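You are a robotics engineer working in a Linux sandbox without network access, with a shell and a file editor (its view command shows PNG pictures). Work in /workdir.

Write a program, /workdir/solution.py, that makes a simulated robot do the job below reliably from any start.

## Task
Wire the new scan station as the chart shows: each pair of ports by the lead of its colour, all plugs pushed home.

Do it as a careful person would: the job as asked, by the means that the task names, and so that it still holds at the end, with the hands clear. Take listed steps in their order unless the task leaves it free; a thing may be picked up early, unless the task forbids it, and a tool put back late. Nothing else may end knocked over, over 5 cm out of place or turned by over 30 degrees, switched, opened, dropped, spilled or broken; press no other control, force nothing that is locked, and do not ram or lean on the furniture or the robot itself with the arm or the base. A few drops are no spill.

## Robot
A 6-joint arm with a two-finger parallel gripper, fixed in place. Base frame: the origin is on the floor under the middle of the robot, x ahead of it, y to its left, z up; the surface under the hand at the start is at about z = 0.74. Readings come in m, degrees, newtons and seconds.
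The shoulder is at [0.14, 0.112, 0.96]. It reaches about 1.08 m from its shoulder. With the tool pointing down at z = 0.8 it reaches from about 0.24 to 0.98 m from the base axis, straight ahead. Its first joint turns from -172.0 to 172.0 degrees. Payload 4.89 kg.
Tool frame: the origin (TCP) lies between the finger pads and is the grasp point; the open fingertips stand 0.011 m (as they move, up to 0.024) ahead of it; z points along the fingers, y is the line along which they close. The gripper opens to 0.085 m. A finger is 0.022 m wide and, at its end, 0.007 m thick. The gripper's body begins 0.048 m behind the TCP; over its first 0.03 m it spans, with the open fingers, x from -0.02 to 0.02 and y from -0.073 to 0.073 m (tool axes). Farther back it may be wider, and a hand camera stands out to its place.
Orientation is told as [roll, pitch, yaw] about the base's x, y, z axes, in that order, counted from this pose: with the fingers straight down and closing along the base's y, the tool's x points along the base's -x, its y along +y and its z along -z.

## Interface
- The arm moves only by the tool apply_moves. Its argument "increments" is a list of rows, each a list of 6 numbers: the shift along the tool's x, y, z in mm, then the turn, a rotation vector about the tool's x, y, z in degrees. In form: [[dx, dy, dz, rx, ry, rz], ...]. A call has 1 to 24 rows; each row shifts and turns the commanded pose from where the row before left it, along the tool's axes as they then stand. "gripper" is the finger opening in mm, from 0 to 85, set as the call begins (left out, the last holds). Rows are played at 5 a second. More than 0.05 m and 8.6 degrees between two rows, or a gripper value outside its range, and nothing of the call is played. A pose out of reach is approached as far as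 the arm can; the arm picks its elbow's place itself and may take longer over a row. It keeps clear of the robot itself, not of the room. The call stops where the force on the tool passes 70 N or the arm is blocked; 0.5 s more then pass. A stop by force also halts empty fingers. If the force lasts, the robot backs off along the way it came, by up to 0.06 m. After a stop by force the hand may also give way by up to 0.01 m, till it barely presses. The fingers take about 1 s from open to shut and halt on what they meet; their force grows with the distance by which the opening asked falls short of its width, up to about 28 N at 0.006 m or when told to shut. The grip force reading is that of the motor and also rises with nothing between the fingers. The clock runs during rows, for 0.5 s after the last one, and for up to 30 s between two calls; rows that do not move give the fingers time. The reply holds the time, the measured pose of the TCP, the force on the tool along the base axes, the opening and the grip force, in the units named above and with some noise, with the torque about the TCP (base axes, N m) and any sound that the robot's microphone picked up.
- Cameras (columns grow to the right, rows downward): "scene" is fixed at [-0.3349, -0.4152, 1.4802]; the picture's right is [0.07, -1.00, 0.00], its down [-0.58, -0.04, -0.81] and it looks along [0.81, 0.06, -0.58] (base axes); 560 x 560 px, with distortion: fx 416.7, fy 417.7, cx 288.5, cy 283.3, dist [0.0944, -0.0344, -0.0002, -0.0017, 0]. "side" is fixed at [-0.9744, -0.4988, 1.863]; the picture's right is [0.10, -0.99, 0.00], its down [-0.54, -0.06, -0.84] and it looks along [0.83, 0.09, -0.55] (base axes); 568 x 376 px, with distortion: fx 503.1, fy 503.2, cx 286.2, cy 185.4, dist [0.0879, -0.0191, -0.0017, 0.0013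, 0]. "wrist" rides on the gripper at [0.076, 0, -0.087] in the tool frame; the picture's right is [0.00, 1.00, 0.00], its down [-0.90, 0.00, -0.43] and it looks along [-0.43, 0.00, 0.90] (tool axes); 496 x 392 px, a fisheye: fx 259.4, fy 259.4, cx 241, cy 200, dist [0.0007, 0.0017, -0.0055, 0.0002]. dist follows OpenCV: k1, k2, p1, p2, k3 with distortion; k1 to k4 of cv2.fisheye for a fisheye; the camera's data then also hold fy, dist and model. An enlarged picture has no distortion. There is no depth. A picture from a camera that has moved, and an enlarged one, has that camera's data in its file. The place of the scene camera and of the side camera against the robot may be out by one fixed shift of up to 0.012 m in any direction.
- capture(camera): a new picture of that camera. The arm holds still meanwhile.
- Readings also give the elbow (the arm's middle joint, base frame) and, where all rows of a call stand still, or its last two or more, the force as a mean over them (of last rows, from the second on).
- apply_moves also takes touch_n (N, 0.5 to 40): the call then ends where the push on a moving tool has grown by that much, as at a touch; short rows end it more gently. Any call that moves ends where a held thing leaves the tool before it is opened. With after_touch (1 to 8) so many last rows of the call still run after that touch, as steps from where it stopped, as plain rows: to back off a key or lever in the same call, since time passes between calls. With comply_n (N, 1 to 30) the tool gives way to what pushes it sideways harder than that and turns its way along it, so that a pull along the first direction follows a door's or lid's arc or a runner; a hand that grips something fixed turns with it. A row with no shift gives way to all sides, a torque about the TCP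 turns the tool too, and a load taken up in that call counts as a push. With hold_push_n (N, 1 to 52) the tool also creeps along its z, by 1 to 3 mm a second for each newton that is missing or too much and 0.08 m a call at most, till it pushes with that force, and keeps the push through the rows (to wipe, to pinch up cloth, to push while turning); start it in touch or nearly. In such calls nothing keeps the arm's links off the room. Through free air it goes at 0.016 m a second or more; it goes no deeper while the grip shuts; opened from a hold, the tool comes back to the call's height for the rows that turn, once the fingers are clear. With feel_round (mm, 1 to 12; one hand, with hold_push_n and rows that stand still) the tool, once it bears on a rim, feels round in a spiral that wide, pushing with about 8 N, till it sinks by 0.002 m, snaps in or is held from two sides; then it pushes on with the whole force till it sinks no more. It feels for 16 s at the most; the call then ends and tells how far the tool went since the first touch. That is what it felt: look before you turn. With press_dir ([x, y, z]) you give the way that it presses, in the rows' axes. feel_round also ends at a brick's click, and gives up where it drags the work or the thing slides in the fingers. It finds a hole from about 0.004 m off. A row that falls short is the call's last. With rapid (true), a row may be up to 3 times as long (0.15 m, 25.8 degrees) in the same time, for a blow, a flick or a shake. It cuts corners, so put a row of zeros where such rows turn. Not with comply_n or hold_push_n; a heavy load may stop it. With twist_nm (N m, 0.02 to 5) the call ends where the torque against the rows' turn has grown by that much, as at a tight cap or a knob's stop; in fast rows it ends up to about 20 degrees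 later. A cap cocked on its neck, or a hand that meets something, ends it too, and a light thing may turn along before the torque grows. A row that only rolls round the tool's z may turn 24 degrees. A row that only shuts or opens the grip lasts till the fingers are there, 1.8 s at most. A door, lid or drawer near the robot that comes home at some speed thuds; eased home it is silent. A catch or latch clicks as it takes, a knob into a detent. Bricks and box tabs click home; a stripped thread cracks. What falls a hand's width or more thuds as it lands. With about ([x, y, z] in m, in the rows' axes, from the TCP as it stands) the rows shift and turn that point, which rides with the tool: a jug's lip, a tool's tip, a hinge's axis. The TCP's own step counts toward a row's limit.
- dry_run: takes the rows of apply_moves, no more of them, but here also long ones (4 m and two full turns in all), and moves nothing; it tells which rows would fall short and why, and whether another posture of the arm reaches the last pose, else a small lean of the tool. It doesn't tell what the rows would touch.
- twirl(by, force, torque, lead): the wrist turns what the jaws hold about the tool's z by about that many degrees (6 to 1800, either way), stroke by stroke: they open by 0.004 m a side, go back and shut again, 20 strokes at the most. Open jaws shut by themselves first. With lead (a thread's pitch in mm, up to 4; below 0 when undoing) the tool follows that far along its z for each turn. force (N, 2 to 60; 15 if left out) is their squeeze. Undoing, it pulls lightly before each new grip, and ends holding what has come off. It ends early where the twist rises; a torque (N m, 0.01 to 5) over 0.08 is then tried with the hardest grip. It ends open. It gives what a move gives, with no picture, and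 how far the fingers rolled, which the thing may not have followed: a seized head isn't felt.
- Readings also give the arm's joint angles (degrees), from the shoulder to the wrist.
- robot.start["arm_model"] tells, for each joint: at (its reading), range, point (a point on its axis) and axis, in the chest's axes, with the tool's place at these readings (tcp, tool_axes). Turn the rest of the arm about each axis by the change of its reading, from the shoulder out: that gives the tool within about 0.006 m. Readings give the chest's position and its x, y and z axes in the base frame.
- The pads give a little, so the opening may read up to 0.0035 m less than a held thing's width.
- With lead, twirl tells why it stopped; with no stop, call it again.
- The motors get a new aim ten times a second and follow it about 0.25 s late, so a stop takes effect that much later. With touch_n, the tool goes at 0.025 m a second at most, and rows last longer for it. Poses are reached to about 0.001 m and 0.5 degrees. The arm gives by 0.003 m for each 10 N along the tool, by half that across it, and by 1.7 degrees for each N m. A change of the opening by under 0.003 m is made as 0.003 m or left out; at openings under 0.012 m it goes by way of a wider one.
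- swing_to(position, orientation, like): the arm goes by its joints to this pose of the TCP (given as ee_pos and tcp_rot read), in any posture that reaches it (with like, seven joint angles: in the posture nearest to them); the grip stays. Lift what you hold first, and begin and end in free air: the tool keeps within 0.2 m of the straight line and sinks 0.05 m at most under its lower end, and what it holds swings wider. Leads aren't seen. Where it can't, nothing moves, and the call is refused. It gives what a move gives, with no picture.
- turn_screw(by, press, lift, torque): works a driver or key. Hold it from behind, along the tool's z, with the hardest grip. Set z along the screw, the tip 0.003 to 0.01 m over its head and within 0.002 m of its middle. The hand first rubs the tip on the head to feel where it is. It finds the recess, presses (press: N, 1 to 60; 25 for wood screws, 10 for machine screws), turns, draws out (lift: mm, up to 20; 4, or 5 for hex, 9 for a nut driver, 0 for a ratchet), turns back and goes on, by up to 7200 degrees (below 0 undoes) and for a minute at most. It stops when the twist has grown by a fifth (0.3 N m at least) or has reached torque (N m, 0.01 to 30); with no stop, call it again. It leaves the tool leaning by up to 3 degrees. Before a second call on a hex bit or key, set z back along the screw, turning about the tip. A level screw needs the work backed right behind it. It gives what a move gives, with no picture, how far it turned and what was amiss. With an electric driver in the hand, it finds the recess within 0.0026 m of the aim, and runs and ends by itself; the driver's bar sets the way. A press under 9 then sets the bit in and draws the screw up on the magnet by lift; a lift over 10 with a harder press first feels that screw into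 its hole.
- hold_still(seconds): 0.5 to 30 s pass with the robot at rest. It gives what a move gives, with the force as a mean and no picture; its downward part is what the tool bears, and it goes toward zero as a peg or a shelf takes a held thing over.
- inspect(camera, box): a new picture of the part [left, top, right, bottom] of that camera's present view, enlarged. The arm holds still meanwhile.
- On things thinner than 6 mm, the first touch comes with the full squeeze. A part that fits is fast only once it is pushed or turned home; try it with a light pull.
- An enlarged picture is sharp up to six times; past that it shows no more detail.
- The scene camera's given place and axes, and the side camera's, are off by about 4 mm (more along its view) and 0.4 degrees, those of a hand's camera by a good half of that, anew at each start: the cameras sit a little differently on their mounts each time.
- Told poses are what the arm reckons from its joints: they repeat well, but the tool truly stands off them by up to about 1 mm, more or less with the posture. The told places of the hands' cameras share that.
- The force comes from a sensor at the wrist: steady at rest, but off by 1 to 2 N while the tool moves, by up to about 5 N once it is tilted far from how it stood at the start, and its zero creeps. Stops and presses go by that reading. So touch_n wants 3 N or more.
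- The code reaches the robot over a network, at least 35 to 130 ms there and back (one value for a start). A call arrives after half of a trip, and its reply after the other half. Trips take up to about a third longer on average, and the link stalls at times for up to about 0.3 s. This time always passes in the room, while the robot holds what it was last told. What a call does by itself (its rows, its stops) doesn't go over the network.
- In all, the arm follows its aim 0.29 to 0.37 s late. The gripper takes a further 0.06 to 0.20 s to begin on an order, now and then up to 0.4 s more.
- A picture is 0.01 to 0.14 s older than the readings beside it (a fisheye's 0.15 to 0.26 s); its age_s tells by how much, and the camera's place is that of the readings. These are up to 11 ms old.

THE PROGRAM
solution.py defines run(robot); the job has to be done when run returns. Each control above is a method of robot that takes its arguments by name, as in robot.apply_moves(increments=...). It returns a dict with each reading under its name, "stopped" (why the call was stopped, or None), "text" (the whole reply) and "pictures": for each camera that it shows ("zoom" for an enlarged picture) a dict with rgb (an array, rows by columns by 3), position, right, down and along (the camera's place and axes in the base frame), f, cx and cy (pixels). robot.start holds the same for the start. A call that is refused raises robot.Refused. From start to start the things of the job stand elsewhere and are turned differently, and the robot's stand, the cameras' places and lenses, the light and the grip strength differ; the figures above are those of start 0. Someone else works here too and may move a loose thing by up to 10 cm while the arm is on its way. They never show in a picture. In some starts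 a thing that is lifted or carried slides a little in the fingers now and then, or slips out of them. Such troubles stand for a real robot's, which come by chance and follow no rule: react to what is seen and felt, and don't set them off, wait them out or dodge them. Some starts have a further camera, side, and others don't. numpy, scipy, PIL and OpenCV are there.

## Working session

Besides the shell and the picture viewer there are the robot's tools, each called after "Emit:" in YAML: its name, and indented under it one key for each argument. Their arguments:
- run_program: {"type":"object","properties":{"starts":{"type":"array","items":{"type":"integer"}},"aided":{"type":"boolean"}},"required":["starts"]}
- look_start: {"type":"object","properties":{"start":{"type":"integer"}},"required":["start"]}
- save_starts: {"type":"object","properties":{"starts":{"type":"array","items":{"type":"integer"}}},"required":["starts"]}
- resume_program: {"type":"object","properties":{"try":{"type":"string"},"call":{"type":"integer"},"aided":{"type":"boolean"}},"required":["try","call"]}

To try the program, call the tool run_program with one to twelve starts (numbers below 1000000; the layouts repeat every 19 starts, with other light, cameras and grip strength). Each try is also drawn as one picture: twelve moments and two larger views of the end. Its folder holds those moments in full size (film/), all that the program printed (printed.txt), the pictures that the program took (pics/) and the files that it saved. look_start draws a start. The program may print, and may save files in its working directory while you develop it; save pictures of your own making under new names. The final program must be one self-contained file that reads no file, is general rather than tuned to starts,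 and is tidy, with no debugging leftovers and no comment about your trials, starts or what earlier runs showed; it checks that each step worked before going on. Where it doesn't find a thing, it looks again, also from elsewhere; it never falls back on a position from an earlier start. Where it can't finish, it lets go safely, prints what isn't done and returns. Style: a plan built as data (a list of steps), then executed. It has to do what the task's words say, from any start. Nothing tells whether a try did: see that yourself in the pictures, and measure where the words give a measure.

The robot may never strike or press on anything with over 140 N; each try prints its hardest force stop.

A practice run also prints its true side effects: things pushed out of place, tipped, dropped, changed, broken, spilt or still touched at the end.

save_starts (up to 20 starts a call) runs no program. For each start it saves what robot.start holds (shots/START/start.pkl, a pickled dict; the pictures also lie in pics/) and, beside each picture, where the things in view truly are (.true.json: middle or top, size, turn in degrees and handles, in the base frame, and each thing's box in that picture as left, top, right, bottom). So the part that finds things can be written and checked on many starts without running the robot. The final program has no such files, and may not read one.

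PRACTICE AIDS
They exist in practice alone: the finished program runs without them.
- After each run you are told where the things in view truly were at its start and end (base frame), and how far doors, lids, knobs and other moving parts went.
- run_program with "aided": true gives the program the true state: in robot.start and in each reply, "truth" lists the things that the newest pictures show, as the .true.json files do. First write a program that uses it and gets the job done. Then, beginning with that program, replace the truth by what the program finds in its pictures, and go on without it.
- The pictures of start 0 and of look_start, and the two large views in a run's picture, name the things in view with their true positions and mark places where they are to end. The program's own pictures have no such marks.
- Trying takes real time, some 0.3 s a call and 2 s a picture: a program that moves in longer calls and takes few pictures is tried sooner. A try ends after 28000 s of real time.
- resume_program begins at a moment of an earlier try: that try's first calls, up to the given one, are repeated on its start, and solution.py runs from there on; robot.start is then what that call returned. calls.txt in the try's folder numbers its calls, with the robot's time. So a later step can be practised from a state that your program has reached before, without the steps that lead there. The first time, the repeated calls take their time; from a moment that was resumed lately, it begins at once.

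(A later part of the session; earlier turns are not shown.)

```bash
cd /workdir && cp -r src src_013 && python3 summ.py runs/013_* | cut -c1-170; cat endv.py; python3 endv.py runs/013_*
```

```text
013_start0 red red yel yel gre gre blu blu blu bla bla whi whi  | gaps 0.43 1.31 | min support [0.65, 0.96, 0.98] | snaps 17
   c38 red POWER B [-14. -62. 6.5]: held [ 1.02 -0.18 0.26] [ 3.2 -0. 0.1] 0.99
   c38 red POWER B [-14. -62. 6.5]: port True [ 0.91 0. -0.33]
   c210 blue TERMINAL 1 [-167. -133. 5.5]: above [-166.51 -131.73 5.5 ] [62.7 0. 0. ] 0.65 moved [0.49 1.27 0. ]
   c210 blue TERMINAL 1 [-167. -133. 5.5]: room 12 -10.72 (grips=1, tugs=[], )
   c210 blue TERMINAL 1 [-167. -133. 5.5]: tug (24, 3, 40, 60, 0, 4.7, 12.0)
013_start10 bla red red bla yel yel gre gre gre blu blu blu blu whi whi  | gaps -0.08 0.34 | min support [0.92, 0.86, 0.89] | snaps 17
   c181 green TERMINAL 3 [ 3. -30. 5.5]: room None -inf (grips=1, tugs=[], )
   c181 green TERMINAL 3 [ 3. -30. 5.5]: tug (24, 1, 20, -45, 0, 4.3, 12.0)
   c249 blue TERMINAL 1 [-159. -94. 5.5]: room 28 -5.58 (grips=1, tugs=[], )
   c249 blue TERMINAL 1 [-159. -94. 5.5]: tug (24, 1, 20, 30, 0, 5.5, 12.0)
   c289 blue PRINTER USB [-229. -133. 5.5]: room 28 -10.51 (grips=1, tugs=[], )
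   c289 blue PRINTER USB [-229. -133. 5.5]: tug (24, 0, -20, 30, 0, 5.0, 12.0)
013_start13 red yel red red red yel gre red red gre gre red gre red gre gre gre gre blu blu bla bla whi whi  | gaps 0.69 1.56 | min support [0.99, 0.74, 0.95] | snaps 18
   c59 yellow TERMINAL LAN [246. -65. 7.]: close [245.36 -65.22 7.07] [87.9 0.2 -0. ] 0.82
   c82 red TERMINAL DC [ 28. -101. 6.5]: room 12 -2.67 (grips=1, tugs=[], )
   c82 red TERMINAL DC [ 28. -101. 6.5]: tug (24, 0, -20, 15, 0, 12.7, 12.0)
   c97 red TERMINAL DC [ 12. -83. 6.5]: room 12 -2.15 (grips=1, tugs=[0], )
   c97 red TERMINAL DC [ 12. -83. 6.5]: tug (24, 0, -20, 15, 0, 13.7, 12.0)
   c112 red TERMINAL DC [ -5. -64. 6.5]: room 12 -3.78 (grips=1, tugs=[0, 0], )
   c112 red TERMINAL DC [ -5. -64. 6.5]: tug (24, 0, 0, 30, 0, 8.2, 12.0)
   c129 yellow NETWORK LAN [325. -68. 7.]: close [324.47 -67.65 7.02] [84.1 0.3 -0.3] 0.74
   c153 green SCANNER USB [ 144. -114. 5.5: room 28 -5.65 (grips=1, tugs=[], )
   c153 green SCANNER USB [ 144. -114. 5.5: tug (24, 1, 40, 15, 0, 4.4, 12.0)
   c169 red TERMINAL DC [-35. -67. 6.5]: room 12 -7.75 (grips=1, tugs=[0, 0, 0], )
   c173 red TERMINAL DC [-35. -67. 6.5]: landed False [ 0.82 -1.4 6.01]
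   c175 red TERMINAL DC [-35. -67. 6.5]: TROUBLE a finger landed on something
   c183 red TERMINAL DC [-34. -68. 6.5]: room 12 -7.81 (grips=2, tugs=[0, 0, 0], hindered=True)
   c183 red TERMINAL DC [-34. -68. 6.5]: tug (24, 0, 0, 30, 0, 9.2, 12.0)
   c198 green TERMINAL 3 [-45. -79. 5.5]: room 12 -10.19 (grips=1, tugs=[], )
   c198 green TERMINAL 3 [-45. -79. 5.5]: tug (24, 0, 0, -30, 0, -0.6, 12.0)
   c201 green TERMINAL 3 [-45. -79. 5.5]: landed False [-0.46 0.88 5.35]
   c203 green TERMINAL 3 [-45. -79. 5.5]: TROUBLE a finger landed on something
   c211 green TERMINAL 3 [-45. -79. 5.5]: room 12 -9.33 (grips=1, tugs=[0], )
   c211 green TERMINAL 3 [-45. -79. 5.5]: tug (24, 0, 0, -30, 0, 2.6, 12.0)
   c228 red TERMINAL DC [-46. -74. 6.5]: room 12 -2.26 (grips=2, tugs=[0, 0, 0, 0], )
   c228 red TERMINAL DC [-46. -74. 6.5]: tug (24, 0, 0, 30, 0, 10.6, 12.0)
   c243 green TERMINAL 3 [-44. -90. 5.5]: room 28 -2.5 (grips=1, tugs=[0, 0], )
   c243 green TERMINAL 3 [-44. -90. 5.5]: tug (24, 0, -20, -15, 0, 9.1, 12.0)
   c285 green TERMINAL 3 [-34. -40. 5.5]: room None -inf (grips=1, tugs=[0, 0, 0], )
   c285 green TERMINAL 3 [-34. -40. 5.5]: TROUBLE there is no room to grip the green plug
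   c293 green TERMINAL 3 [-34. -40. 5.5]: room None -inf (grips=2, tugs=[0, 0, 0], )
   c293 green TERMINAL 3 [-34. -40. 5.5]: tug (24, 1, 0, -30, 0, 2.1, 12.0)
   c504 white TERMINAL 2 [ 259. -145. 5.5]: in port POWER A [0.37 1.56 0. ] [90.3 0. 0. ] 0.87
013_start14 yel yel gre gre red blu blu blu blu red bla bla whi whi  | gaps 0.5 1.04 | min support [0.96, 1.0, 0.77] | snaps 16
   c184 blue TERMINAL 1 [-148. -112. 5.5]: room 28 -1.67 (grips=1, tugs=[], )
   c184 blue TERMINAL 1 [-148. -112. 5.5]: tug (24, 1, 20, -15, 0, 5.1, 12.0)
   c219 blue TERMINAL 1 [-110. -131. 5.5]: held [-5.26 1.02 -0.01] [-0.1 -3.3 0.3] 0.77
   c223 blue TERMINAL 1 [-110. -131. 5.5]: TROUBLE the blue plug has slid in the fingers
   c243 blue TERMINAL 1 [-108. -130. 5.5]: room 20 1.71 (grips=2, tugs=[1], )
   c293 black POWER A [-303. -96. 6.5]: room 20 1.77 (grips=1, tugs=[], )
013_start16 bla bla blu blu blu red red yel yel gre gre gre gre gre whi whi  | gaps 0.26 0.61 | min support [0.61, 0.92, 0.89] | snaps 15
   c105 blue PRINTER USB [-209. -123. 5.5]: room 12 -8.08 (grips=1, tugs=[], )
   c105 blue PRINTER USB [-209. -123. 5.5]: tug (24, 1, 20, -30, 0, 12.5, 12.0)
   c145 red POWER B [ -9. -62. 6.5]: room 20 1.57 (grips=1, tugs=[], )
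   c268 green TERMINAL 3 [ -82. -110. 5.5]: above [ -79.97 -108.68 5.5 ] [99.3 0. 0. ] 0.61 moved [2.03 1.32 0. ]
   c268 green TERMINAL 3 [ -82. -110. 5.5]: room 20 -10.97 (grips=1, tugs=[], )
   c268 green TERMINAL 3 [ -82. -110. 5.5]: tug (24, 7, 40, 0, 0, 8.0, -18.0)
   c308 green TERMINAL 3 [ -83. -152. 5.5]: room 12 -8.11 (grips=1, tugs=[7], )
   c308 green TERMINAL 3 [ -83. -152. 5.5]: tug (23, 2, 40, -60, 0, 4.5, -1.0)
   c323 green TERMINAL 3 [ -60. -150. 5.5]: room 12 -6.37 (grips=1, tugs=[7, 2], )
   c323 green TERMINAL 3 [ -60. -150. 5.5]: tug (22, 1, 40, -60, 0, 2.1, 10.5)
   c338 green TERMINAL 3 [ -47. -131. 5.5]: room 12 -9.23 (grips=1, tugs=[7, 2, 1], )
   c346 green TERMINAL 3 [ -47. -131. 5.5]: held [ 0.39 -0.36 0.75] [ 1.2 -3.4 0. ] 1.0
013_start17 red red blu blu bla bla gre yel yel gre gre whi whi  | gaps 0.4 0.92 | min support [0.98, 0.87, 0.88] | snaps 16
   c56 red POWER B [-127. -28. 6.5]: room 20 3.26 (grips=1, tugs=[], )
   c268 green SCANNER USB [147. -83. 5.5]: room 28 -2.91 (grips=1, tugs=[], )
   c268 green SCANNER USB [147. -83. 5.5]: tug (24, 1, 40, 15, 0, 6.1, 12.0)
013_start18 bla bla blu blu red red yel yel whi gre gre gre gre gre whi whi whi  | gaps -0.26 0.79 | min support [0.73, 0.9, 0.97] | snaps 17
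   c230 white TERMINAL 2 [ 159. -170. 5.5]: room 12 -6.95 (grips=1, tugs=[], )
   c230 white TERMINAL 2 [ 159. -170. 5.5]: tug (24, 3, 0, 30, 0, 12.8, 4.3)
   c271 green TERMINAL 3 [ -84. -140. 5.5]: above [ -83.83 -140.08 5.5 ] [143.1 0. 0. ] 0.73 moved [ 0.17 -0.08 0. ]
   c271 green TERMINAL 3 [ -84. -140. 5.5]: room 12 -9.09 (grips=1, tugs=[], )
   c271 green TERMINAL 3 [ -84. -140. 5.5]: tug (22, 2, 40, -60, 0, 10.2, 12.0)
   c286 green TERMINAL 3 [ -49. -134. 5.5]: room 12 -8.31 (grips=1, tugs=[2], )
   c286 green TERMINAL 3 [ -49. -134. 5.5]: tug (21, 1, 40, -30, 12, 1.3, 11.7)
   c301 green TERMINAL 3 [ -30. -142. 5.5]: room 12 -7.26 (grips=1, tugs=[2, 1], )
   c301 green TERMINAL 3 [ -30. -142. 5.5]: tug (22, 0, -20, 15, 0, 6.2, 9.6)
   c316 green TERMINAL 3 [ -54. -152. 5.5]: room 12 -6.73 (grips=1, tugs=[2, 1, 0], )
   c318 green TERMINAL 3 [ -54. -152. 5.5]: close [ -55.62 -152.13 5.6 ] [167.8 1.5 -6.5] 0.9
   c365 white TERMINAL 2 [ 160. -186. 5.5]: room 28 -8.33 (grips=1, tugs=[3], )
   c365 white TERMINAL 2 [ 160. -186. 5.5]: tug (24, 0, -40, 0, 0, 2.3, 3.7)
013_start3 bla bla blu red blu red gre whi whi gre yel yel yel yel  | gaps 0.39 0.92 | min support [0.91, 0.91, 0.96] | snaps 20
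   c158 red TERMINAL DC [-19. -69. 6.5]: room 20 2.52 (grips=1, tugs=[], )
   c263 green SCANNER USB [105. -75. 5.5]: held [-0.14 0.67 -0.03] [-0.2 -4.4 -0.4] 1.0
   c281 yellow TERMINAL LAN [ 108. -158. 7: room 28 -7.25 (grips=1, tugs=[], )
   c281 yellow TERMINAL LAN [ 108. -158. 7: tug (24, 2, 0, -30, 0, 1.5, 9.8)
   c321 yellow NETWORK LAN [ 186. -121. 7.: room 28 -5.17 (grips=1, tugs=[], )
   c321 yellow NETWORK LAN [ 186. -121. 7.: tug (24, 0, -40, 0, 0, 11.3, 12.0)
013_start5 blu red blu red bla bla yel yel gre gre whi whi  | gaps 0.27 0.61 | min support [0.99, 0.99, 0.98] | snaps 22

013_start7 bla bla red red blu blu blu blu blu yel yel gre gre whi whi  | gaps 0.27 0.79 | min support [0.84, 0.78, 0.85] | snaps 15
   c128 blue TERMINAL 1 [-148. -121. 5.5]: room 28 -1.39 (grips=1, tugs=[], )
   c128 blue TERMINAL 1 [-148. -121. 5.5]: tug (24, 1, 20, -15, 0, 14.0, 12.0)
   c168 blue PRINTER USB [-212. -134. 5.5]: above [-211.93 -133.27 5.5 ] [108. 0. 0.] 0.84 moved [0.07 0.73 0. ]
   c168 blue PRINTER USB [-212. -134. 5.5]: room 28 -5.58 (grips=1, tugs=[], )
   c168 blue PRINTER USB [-212. -134. 5.5]: tug (24, 1, 40, -15, 0, 11.9, 12.0)
   c183 blue PRINTER USB [-215. -154. 5.5]: above [-215.46 -152.67 5.5 ] [127.4 0. 0. ] 0.84 moved [-0.46 1.33 0. ]
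   c183 blue PRINTER USB [-215. -154. 5.5]: room 20 -3.37 (grips=1, tugs=[1], )
   c183 blue PRINTER USB [-215. -154. 5.5]: tug (24, 2, 20, -15, 0, 31.6, 12.0)
   c225 yellow TERMINAL LAN [144. -54. 7.]: close [143.08 -54.41 6.99] [94.3 0.6 -0. ] 0.79
   c251 yellow NETWORK LAN [222. -48. 7.]: close [222.94 -48.3 7.02] [93.1 0.5 -0.2] 0.78
013_start8 blu bla red red blu blu bla gre yel yel whi gre whi  | gaps 0.4 0.8 | min support [0.72, 0.93, 0.93] | snaps 18
   c159 blue TERMINAL 1 [-176. -122. 5.5]: above [-174.47 -120.82 5.5 ] [64.6 0. 0. ] 0.72 moved [1.53 1.18 0. ]
   c159 blue TERMINAL 1 [-176. -122. 5.5]: room 28 -10.92 (grips=1, tugs=[], )
   c159 blue TERMINAL 1 [-176. -122. 5.5]: tug (24, 2, 0, 45, 12, -0.2, 12.0)
   c324 green SCANNER USB [ 133. -101. 5.5: room 28 3.41 (grips=1, tugs=[], )
013_start9 red red blu blu blu bla bla gre gre yel yel yel whi whi  | gaps 0.49 1.13 | min support [0.88, 0.84, 0.91] | snaps 16
   c80 blue TERMINAL 1 [-152. -52. 5.5]: room 28 -3.93 (grips=1, tugs=[], )
   c80 blue TERMINAL 1 [-152. -52. 5.5]: tug (24, 1, 80, 15, 0, 8.8, 10.7)
   c274 yellow TERMINAL LAN [ 108. -174. 7: room 28 -6.75 (grips=1, tugs=[], )
   c274 yellow TERMINAL LAN [ 108. -174. 7: tug (24, 3, 0, -60, 0, 4.8, 12.0)
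   c291 yellow TERMINAL LAN [ 132. -145. 7: close [ 131.23 -144.92 7.02] [142.7 0.7 0.6] 0.84
"""the three last port views of each try, side by side -> tmp/m.png"""
import sys
from sv import *
ims=[]
for d in sys.argv[1:]:
    A=views(d); V=[view(A[i]) for i in [i for i in sorted(A) if 0.26<A[i][1].p[2]<0.32][-3:]]
    c=np.array([-.39,.02,.045]); shape=(130,1560); im=np.zeros((*shape,3),np.float32); best=np.full(shape,9.0); X=c[0]+np.arange(shape[1])*.0005
    for v in V:
        a,ok=v.plane(c,np.array([.0005,0,0]),np.array([0,-.0005,0]),shape); dd=np.where(ok,abs(X-v.pose.p[0]),9); t=dd<best; im[t]=a[t]; best=np.minimum(best,dd)
    im=np.clip(255*(im/np.percentile(im,99))**0.75,0,255).astype(np.uint8).copy(); cv2.putText(im,d[5:],(3,122),0,0.6,(255,0,255),2); ims.append(im)
mont(ims,'tmp/m.png',1,1)
```

View /workdir/tmp/m.png

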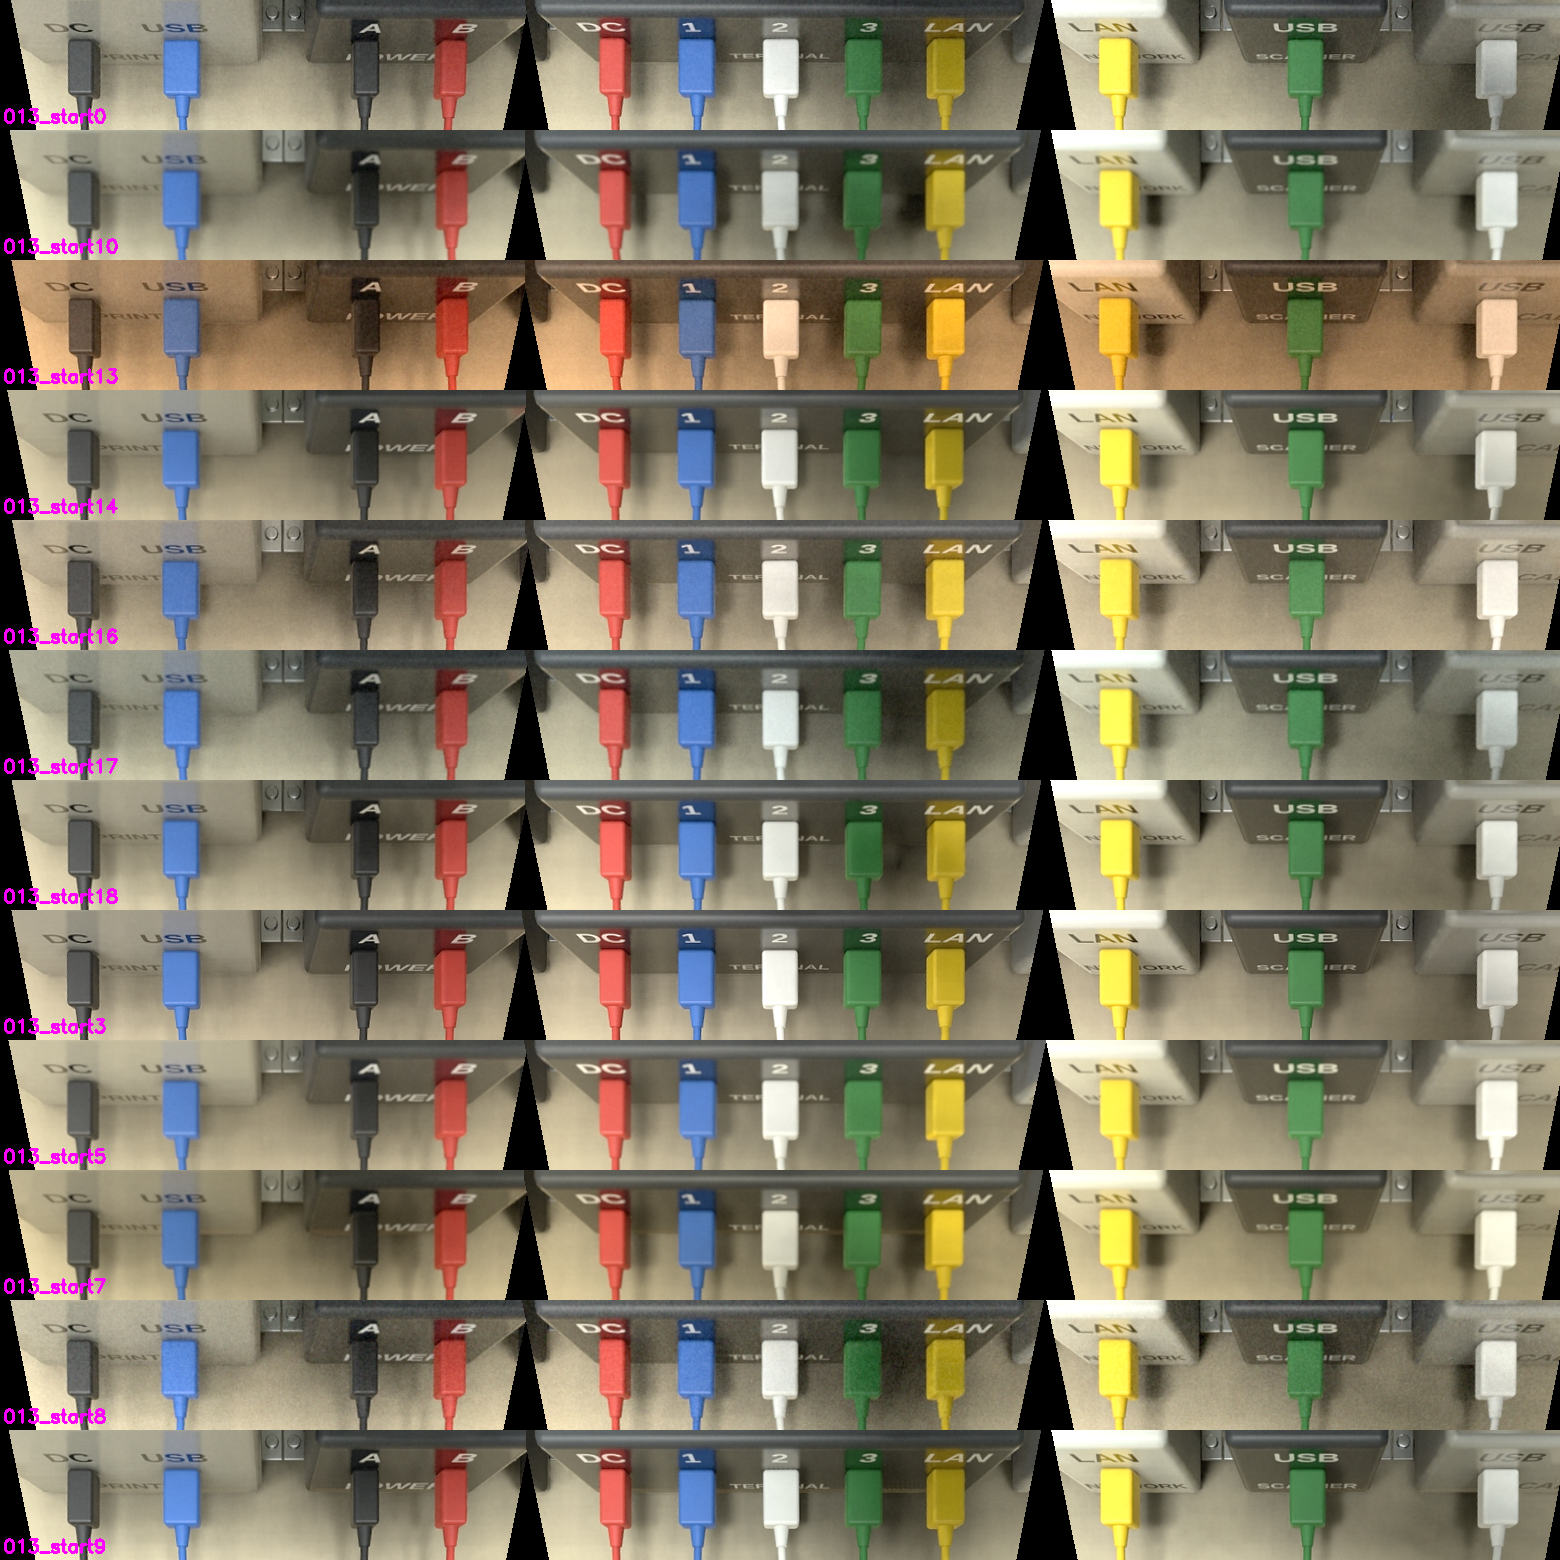

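```bash
cd /workdir && wc -l src/*.py && cat src/a_base.py src/b_station.py
```

```text
  194 src/a_base.py
   73 src/b_station.py
   82 src/c_ports.py
  253 src/d_plugs.py
  108 src/e_chart.py
  121 src/e_table.py
  124 src/f_hand.py
  239 src/g_room.py
  390 src/m_main.py
   53 src/z_debug.py
 1637 total
"""Wires the scan station as its chart shows.

The program finds the row of devices, measures the ports with the hand camera, reads the
chart, and then plugs the leads in one plug at a time. Lengths are in metres. The station
frame has its origin on the table under the port TERMINAL 2, x to the right along the
fronts, y into the devices and z up.
"""
import functools
import itertools
from dataclasses import dataclass, field

import cv2
import numpy as np
from PIL import Image, ImageDraw, ImageFont
from scipy import ndimage
from scipy.optimize import least_squares, linear_sum_assignment
from scipy.spatial.transform import Rotation

MM = 0.001
UP = np.array([0.0, 0.0, 1.0])
TABLE_Z = 0.74
TABLE_X, TABLE_Y = (-0.62, 0.68), (-0.335, -0.003)


# --------------------------------------------------------------------------- the things

@dataclass(frozen=True)
class Kind:
    """Measures of a type of plug and of the opening that takes it."""
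    name: str
    width: float
    height: float
    tip: float
    tip_size: tuple
    hole: tuple


DC = Kind("DC", 13 * MM, 13 * MM, 10 * MM, (5.5 * MM, 5.5 * MM), (6.6 * MM, 6.6 * MM))
USB = Kind("USB", 18 * MM, 11 * MM, 9 * MM, (12 * MM, 4.5 * MM), (13.2 * MM, 5.7 * MM))
LAN = Kind("LAN", 16 * MM, 14 * MM, 13 * MM, (11.7 * MM, 8 * MM), (12.9 * MM, 9.2 * MM))
BODY = 28 * MM
BOOT = 10 * MM
CABLE = 4 * MM


@dataclass(frozen=True)
class Port:
    """A port: its name on the chart, its place along the fronts, and its device's shade."""
    name: str
    kind: Kind
    x: float
    dark: bool


@dataclass(frozen=True)
class Lead:
    """A lead and the two ports that the chart gives it, the left one first."""
    colour: str
    ports: tuple

    @property
    def kind(self):
        return self.ports[0].kind

    def other(self, port):
        return self.ports[1 - self.ports.index(port)]


PORT_HEIGHT = 40 * MM
PORTS = (
    Port("PRINTER DC", DC, -350 * MM, False), Port("PRINTER USB", USB, -300 * MM, False),
    Port("POWER A", DC, -207 * MM, True), Port("POWER B", DC, -163 * MM, True),
    Port("TERMINAL DC", DC, -84 * MM, True), Port("TERMINAL 1", USB, -42 * MM, True),
    Port("TERMINAL 2", USB, 0.0, True), Port("TERMINAL 3", USB, 42 * MM, True),
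    Port("TERMINAL LAN", LAN, 84 * MM, True), Port("NETWORK LAN", LAN, 168 * MM, False),
    Port("SCANNER USB", USB, 263 * MM, True), Port("SCALE USB", USB, 360 * MM, False))

# Housings as left, right, front, back and top in mm, then their grey value.
HOUSINGS = (
    (-390, -260, 0, 165, 90, 120), (-380, -270, 15, 125, 122, 45), (-233, -137, 0, 120, 74, 45),
    (-110, 110, 0, 85, 74, 45), (136, 200, 0, 86, 74, 200), (227, 299, 0, 96, 74, 40),
    (325, 465, 0, 150, 84, 90))


# ---------------------------------------------------------------------------- geometry

@dataclass
class Pose:
    """A place and three axes (the columns of R)."""
    p: np.ndarray
    R: np.ndarray

    def __mul__(self, other):
        return Pose(self.p + self.R @ other.p, self.R @ other.R)

    def __call__(self, points):
        return np.asarray(points, float) @ self.R.T + self.p

    def inverse(self):
        return Pose(-self.R.T @ self.p, self.R.T)

    def nudged(self, step):
        """Shifted (mm) and turned (degrees) along its own axes."""
        step = np.asarray(step, float)
        return self * Pose(step[:3] * MM, Rotation.from_rotvec(np.radians(step[3:])).as_matrix())

    def shifted(self, shift):
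        return Pose(self.p + shift, self.R)


HERE = Pose(np.zeros(3), np.eye(3))


def turn(axis, degrees):
    return Rotation.from_euler(axis, degrees, degrees=True).as_matrix()


def unit(v):
    v = np.asarray(v, float)
    return v / np.maximum(np.linalg.norm(v, axis=-1, keepdims=True), 1e-12)


def box_corners(low, high):
    return np.array(list(itertools.product(*zip(low, high))))


def grey(rgb):
    return cv2.cvtColor(np.asarray(rgb, np.float32), cv2.COLOR_RGB2GRAY)


def blur(image, sigma):
    return cv2.GaussianBlur(image, (0, 0), sigma)


class View:
    """A picture with its camera; the pose's axes are right, down and along."""

    def __init__(self, picture, pose=None):
        self.picture = picture
        self.rgb = np.asarray(picture["rgb"], np.float32)
        self.pose = pose or Pose(np.array(picture["position"], float),
                                 np.array([picture[k] for k in ("right", "down", "along")], float).T)

    def at(self, pose):
        return View(self.picture, pose)

    def pixels(self, points, pose=None):
        pose, pic = pose or self.pose, self.picture
        x, y, z = np.moveaxis((np.asarray(points, float) - pose.p) @ pose.R, -1, 0)
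        if pic.get("model") == "fisheye":
            r = np.hypot(x, y) + 1e-12
            t = np.arctan2(r, z)
            scale = t * np.polyval([*pic["dist"][::-1], 1], t * t) / r
            a, b = np.where(t < 1.1, x * scale, 9), y * scale
        else:
            z = np.maximum(z, 1e-6)
            a, b = x / z, y / z
            if pic.get("model"):
                k1, k2, p1, p2, k3 = pic["dist"]
                r2 = np.minimum(a * a + b * b, 1.5)
                scale = np.polyval([k3, k2, k1, 1], r2)
                a, b = (a * scale + 2 * p1 * a * b + p2 * (r2 + 2 * a * a),
                        b * scale + 2 * p2 * a * b + p1 * (r2 + 2 * b * b))
        return np.stack([pic["f"] * a + pic["cx"], pic.get("fy", pic["f"]) * b + pic["cy"]], -1)

    def holds(self, uv, margin=0):
        rows, cols = self.rgb.shape[:2]
        return ((uv[..., 0] >= margin) & (uv[..., 0] <= cols - 1 - margin)
                & (uv[..., 1] >= margin) & (uv[..., 1] <= rows - 1 - margin))

    def plane(self, corner, right, down, shape, image=None):
        """The picture laid onto a plane's grid, and where it covers that grid."""
        rows, cols = np.indices(shape)
        uv = self.pixels(corner + cols[..., None] * right + rows[..., None] * down)
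        return sample(self.rgb if image is None else image, uv), self.holds(uv)


def sample(image, uv):
    uv = np.clip(uv, -9999, 9999).astype(np.float32)
    return cv2.remap(image, uv[..., 0], uv[..., 1], cv2.INTER_LINEAR, borderMode=cv2.BORDER_REPLICATE)


def peak(scores):
    """The highest score with its column and row, to a fraction of a cell."""
    _, best, _, (x, y) = cv2.minMaxLoc(scores)
    if not (0 < x < scores.shape[1] - 1 and 0 < y < scores.shape[0] - 1):
        return -1.0, np.array([x, y], float)
    lines = (scores[y, x - 1:x + 2], scores[y - 1:y + 2, x])
    return best, np.array([x, y]) + [0.5 * (a - c) / min(a - 2 * b + c, -1e-9) for a, b, c in lines]


class Trouble(Exception):
    """A step that did not work."""


# ------------------------------------------------------------------ finding the station

def station_marks():
    """Points on the housings and on the table round them, with their look (shade, tan)."""
    marks = []
    for left, right, front, back, top, shade in HOUSINGS:
        xs = np.arange(left + 12, right - 11, 20)
        higher = [h for h in HOUSINGS if h[4] > top]
        for x, y in itertools.product(xs, np.arange(front + 12, back - 11, 30)):
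            if not any(h[0] - 15 < x < h[1] + 15 and h[2] - 15 < y < h[3] + 40 for h in higher):
                marks.append((x, y, top, shade, 0))
        if front == 0:
            marks += [(x, 0, z, 0.75 * shade, 0.2) for x in xs for z in (20, 55)]
    marks += [(x, y, z, 25, 0) for x in range(-80, 81, 32) for y, z in ((105, 130), (120, 200))]
    marks += [(x, y, 0, 135, 1) for x in range(-480, 561, 30) for y in (-22, -60, -200)]
    marks += [(x, y, 0, 135, 1) for x in (-470, 560) for y in range(0, 121, 30)]
    marks = np.array(marks, float)
    return marks[:, :3] * MM, np.stack([np.log(marks[:, 3]), marks[:, 4]], 1)


def station_scores(view, centre, reach, cell, yaws):
    """How well the picture fits the station at each yaw and cell (x, y) round the centre."""
    points, looks = station_marks()
    pad, size = int(0.7 / cell), 2 * int(reach / cell) + 1
    total = size + 2 * pad
    rgb = blur(view.rgb, 1.0) + 6
    look = np.dstack([np.log(grey(rgb)), np.clip((rgb[..., 0] - rgb[..., 2]) / rgb.sum(2), -0.05, 0.2),
                      np.ones(rgb.shape[:2], np.float32)])
    if view.picture.get("model") == "fisheye":
        look[int(0.58 * len(look)):, :, 2] = 0
    layers = {}
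    for z in set(points[:, 2]):
        corner = np.array([*(centre[:2] - (total // 2) * cell), TABLE_Z + z])
        image, seen = view.plane(corner, np.array([0, cell, 0]), np.array([cell, 0, 0]), (total, total), look)
        seen = (seen & (image[..., 2] > 0.99)).astype(np.float32)[..., None]
        image = (image[..., :2] - [4.3, 0.05]).astype(np.float32) * seen
        layers[z] = np.dstack([image, image * image, seen])
    kinds, members = np.unique(looks, axis=0, return_inverse=True)
    scores = []
    for yaw in yaws:
        cells = np.rint((points @ turn("z", yaw).T)[:, :2] / cell).astype(int) + pad
        sums = np.zeros((len(kinds), size, size, 5), np.float32)
        for (i, j), z, member in zip(cells, points[:, 2], members.ravel()):
            sums[member] += layers[z][i:i + size, j:j + size]
        count = sums[..., 4:].sum(0) + 1e-6
        weights = kinds[:, None, None, :].astype(np.float32)
        mean, model = sums[..., :2].sum(0) / count, (sums[..., 4:] * weights).sum(0) / count
        spread = sums[..., 2:4].sum(0) / count - mean ** 2
        model_spread = (sums[..., 4:] * weights ** 2).sum(0) / count - model ** 2
        joint = (sums[..., :2] * weights).sum(0) / count - mean * model
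        fit = joint / np.sqrt((np.abs(spread) + [0.02, 1e-4]) * (np.abs(model_spread) + 0.02))
        scores.append(fit.mean(-1) * count[..., 0] / len(points))
    return np.array(scores)


def search_station(views, centre, reach, cell, yaws):
    """The station's pose that fits the pictures best, and its mean score."""
    scores = sum(station_scores(view, centre, reach, cell, yaws) for view in views)
    k, i, j = np.unravel_index(np.argmax(scores), scores.shape)
    x, y = centre[:2] + (np.array([i, j]) - scores.shape[1] // 2) * cell
    return Pose(np.array([x, y, TABLE_Z]), turn("z", yaws[k])), scores[k, i, j] / len(views)


def yaw_of(R):
    return np.degrees(np.arctan2(R[1, 0], R[0, 0]))


def rough_station(views, near=None):
    """Searches all round the robot, unless a pose is known, and then more finely."""
    near = near or search_station(views, np.zeros(3), 1.05, 0.02, np.arange(0, 360, 4.0))[0]
    return search_station(views, near.p, 0.05, 0.004, yaw_of(near.R) + np.arange(-5, 5.1, 0.5))
```

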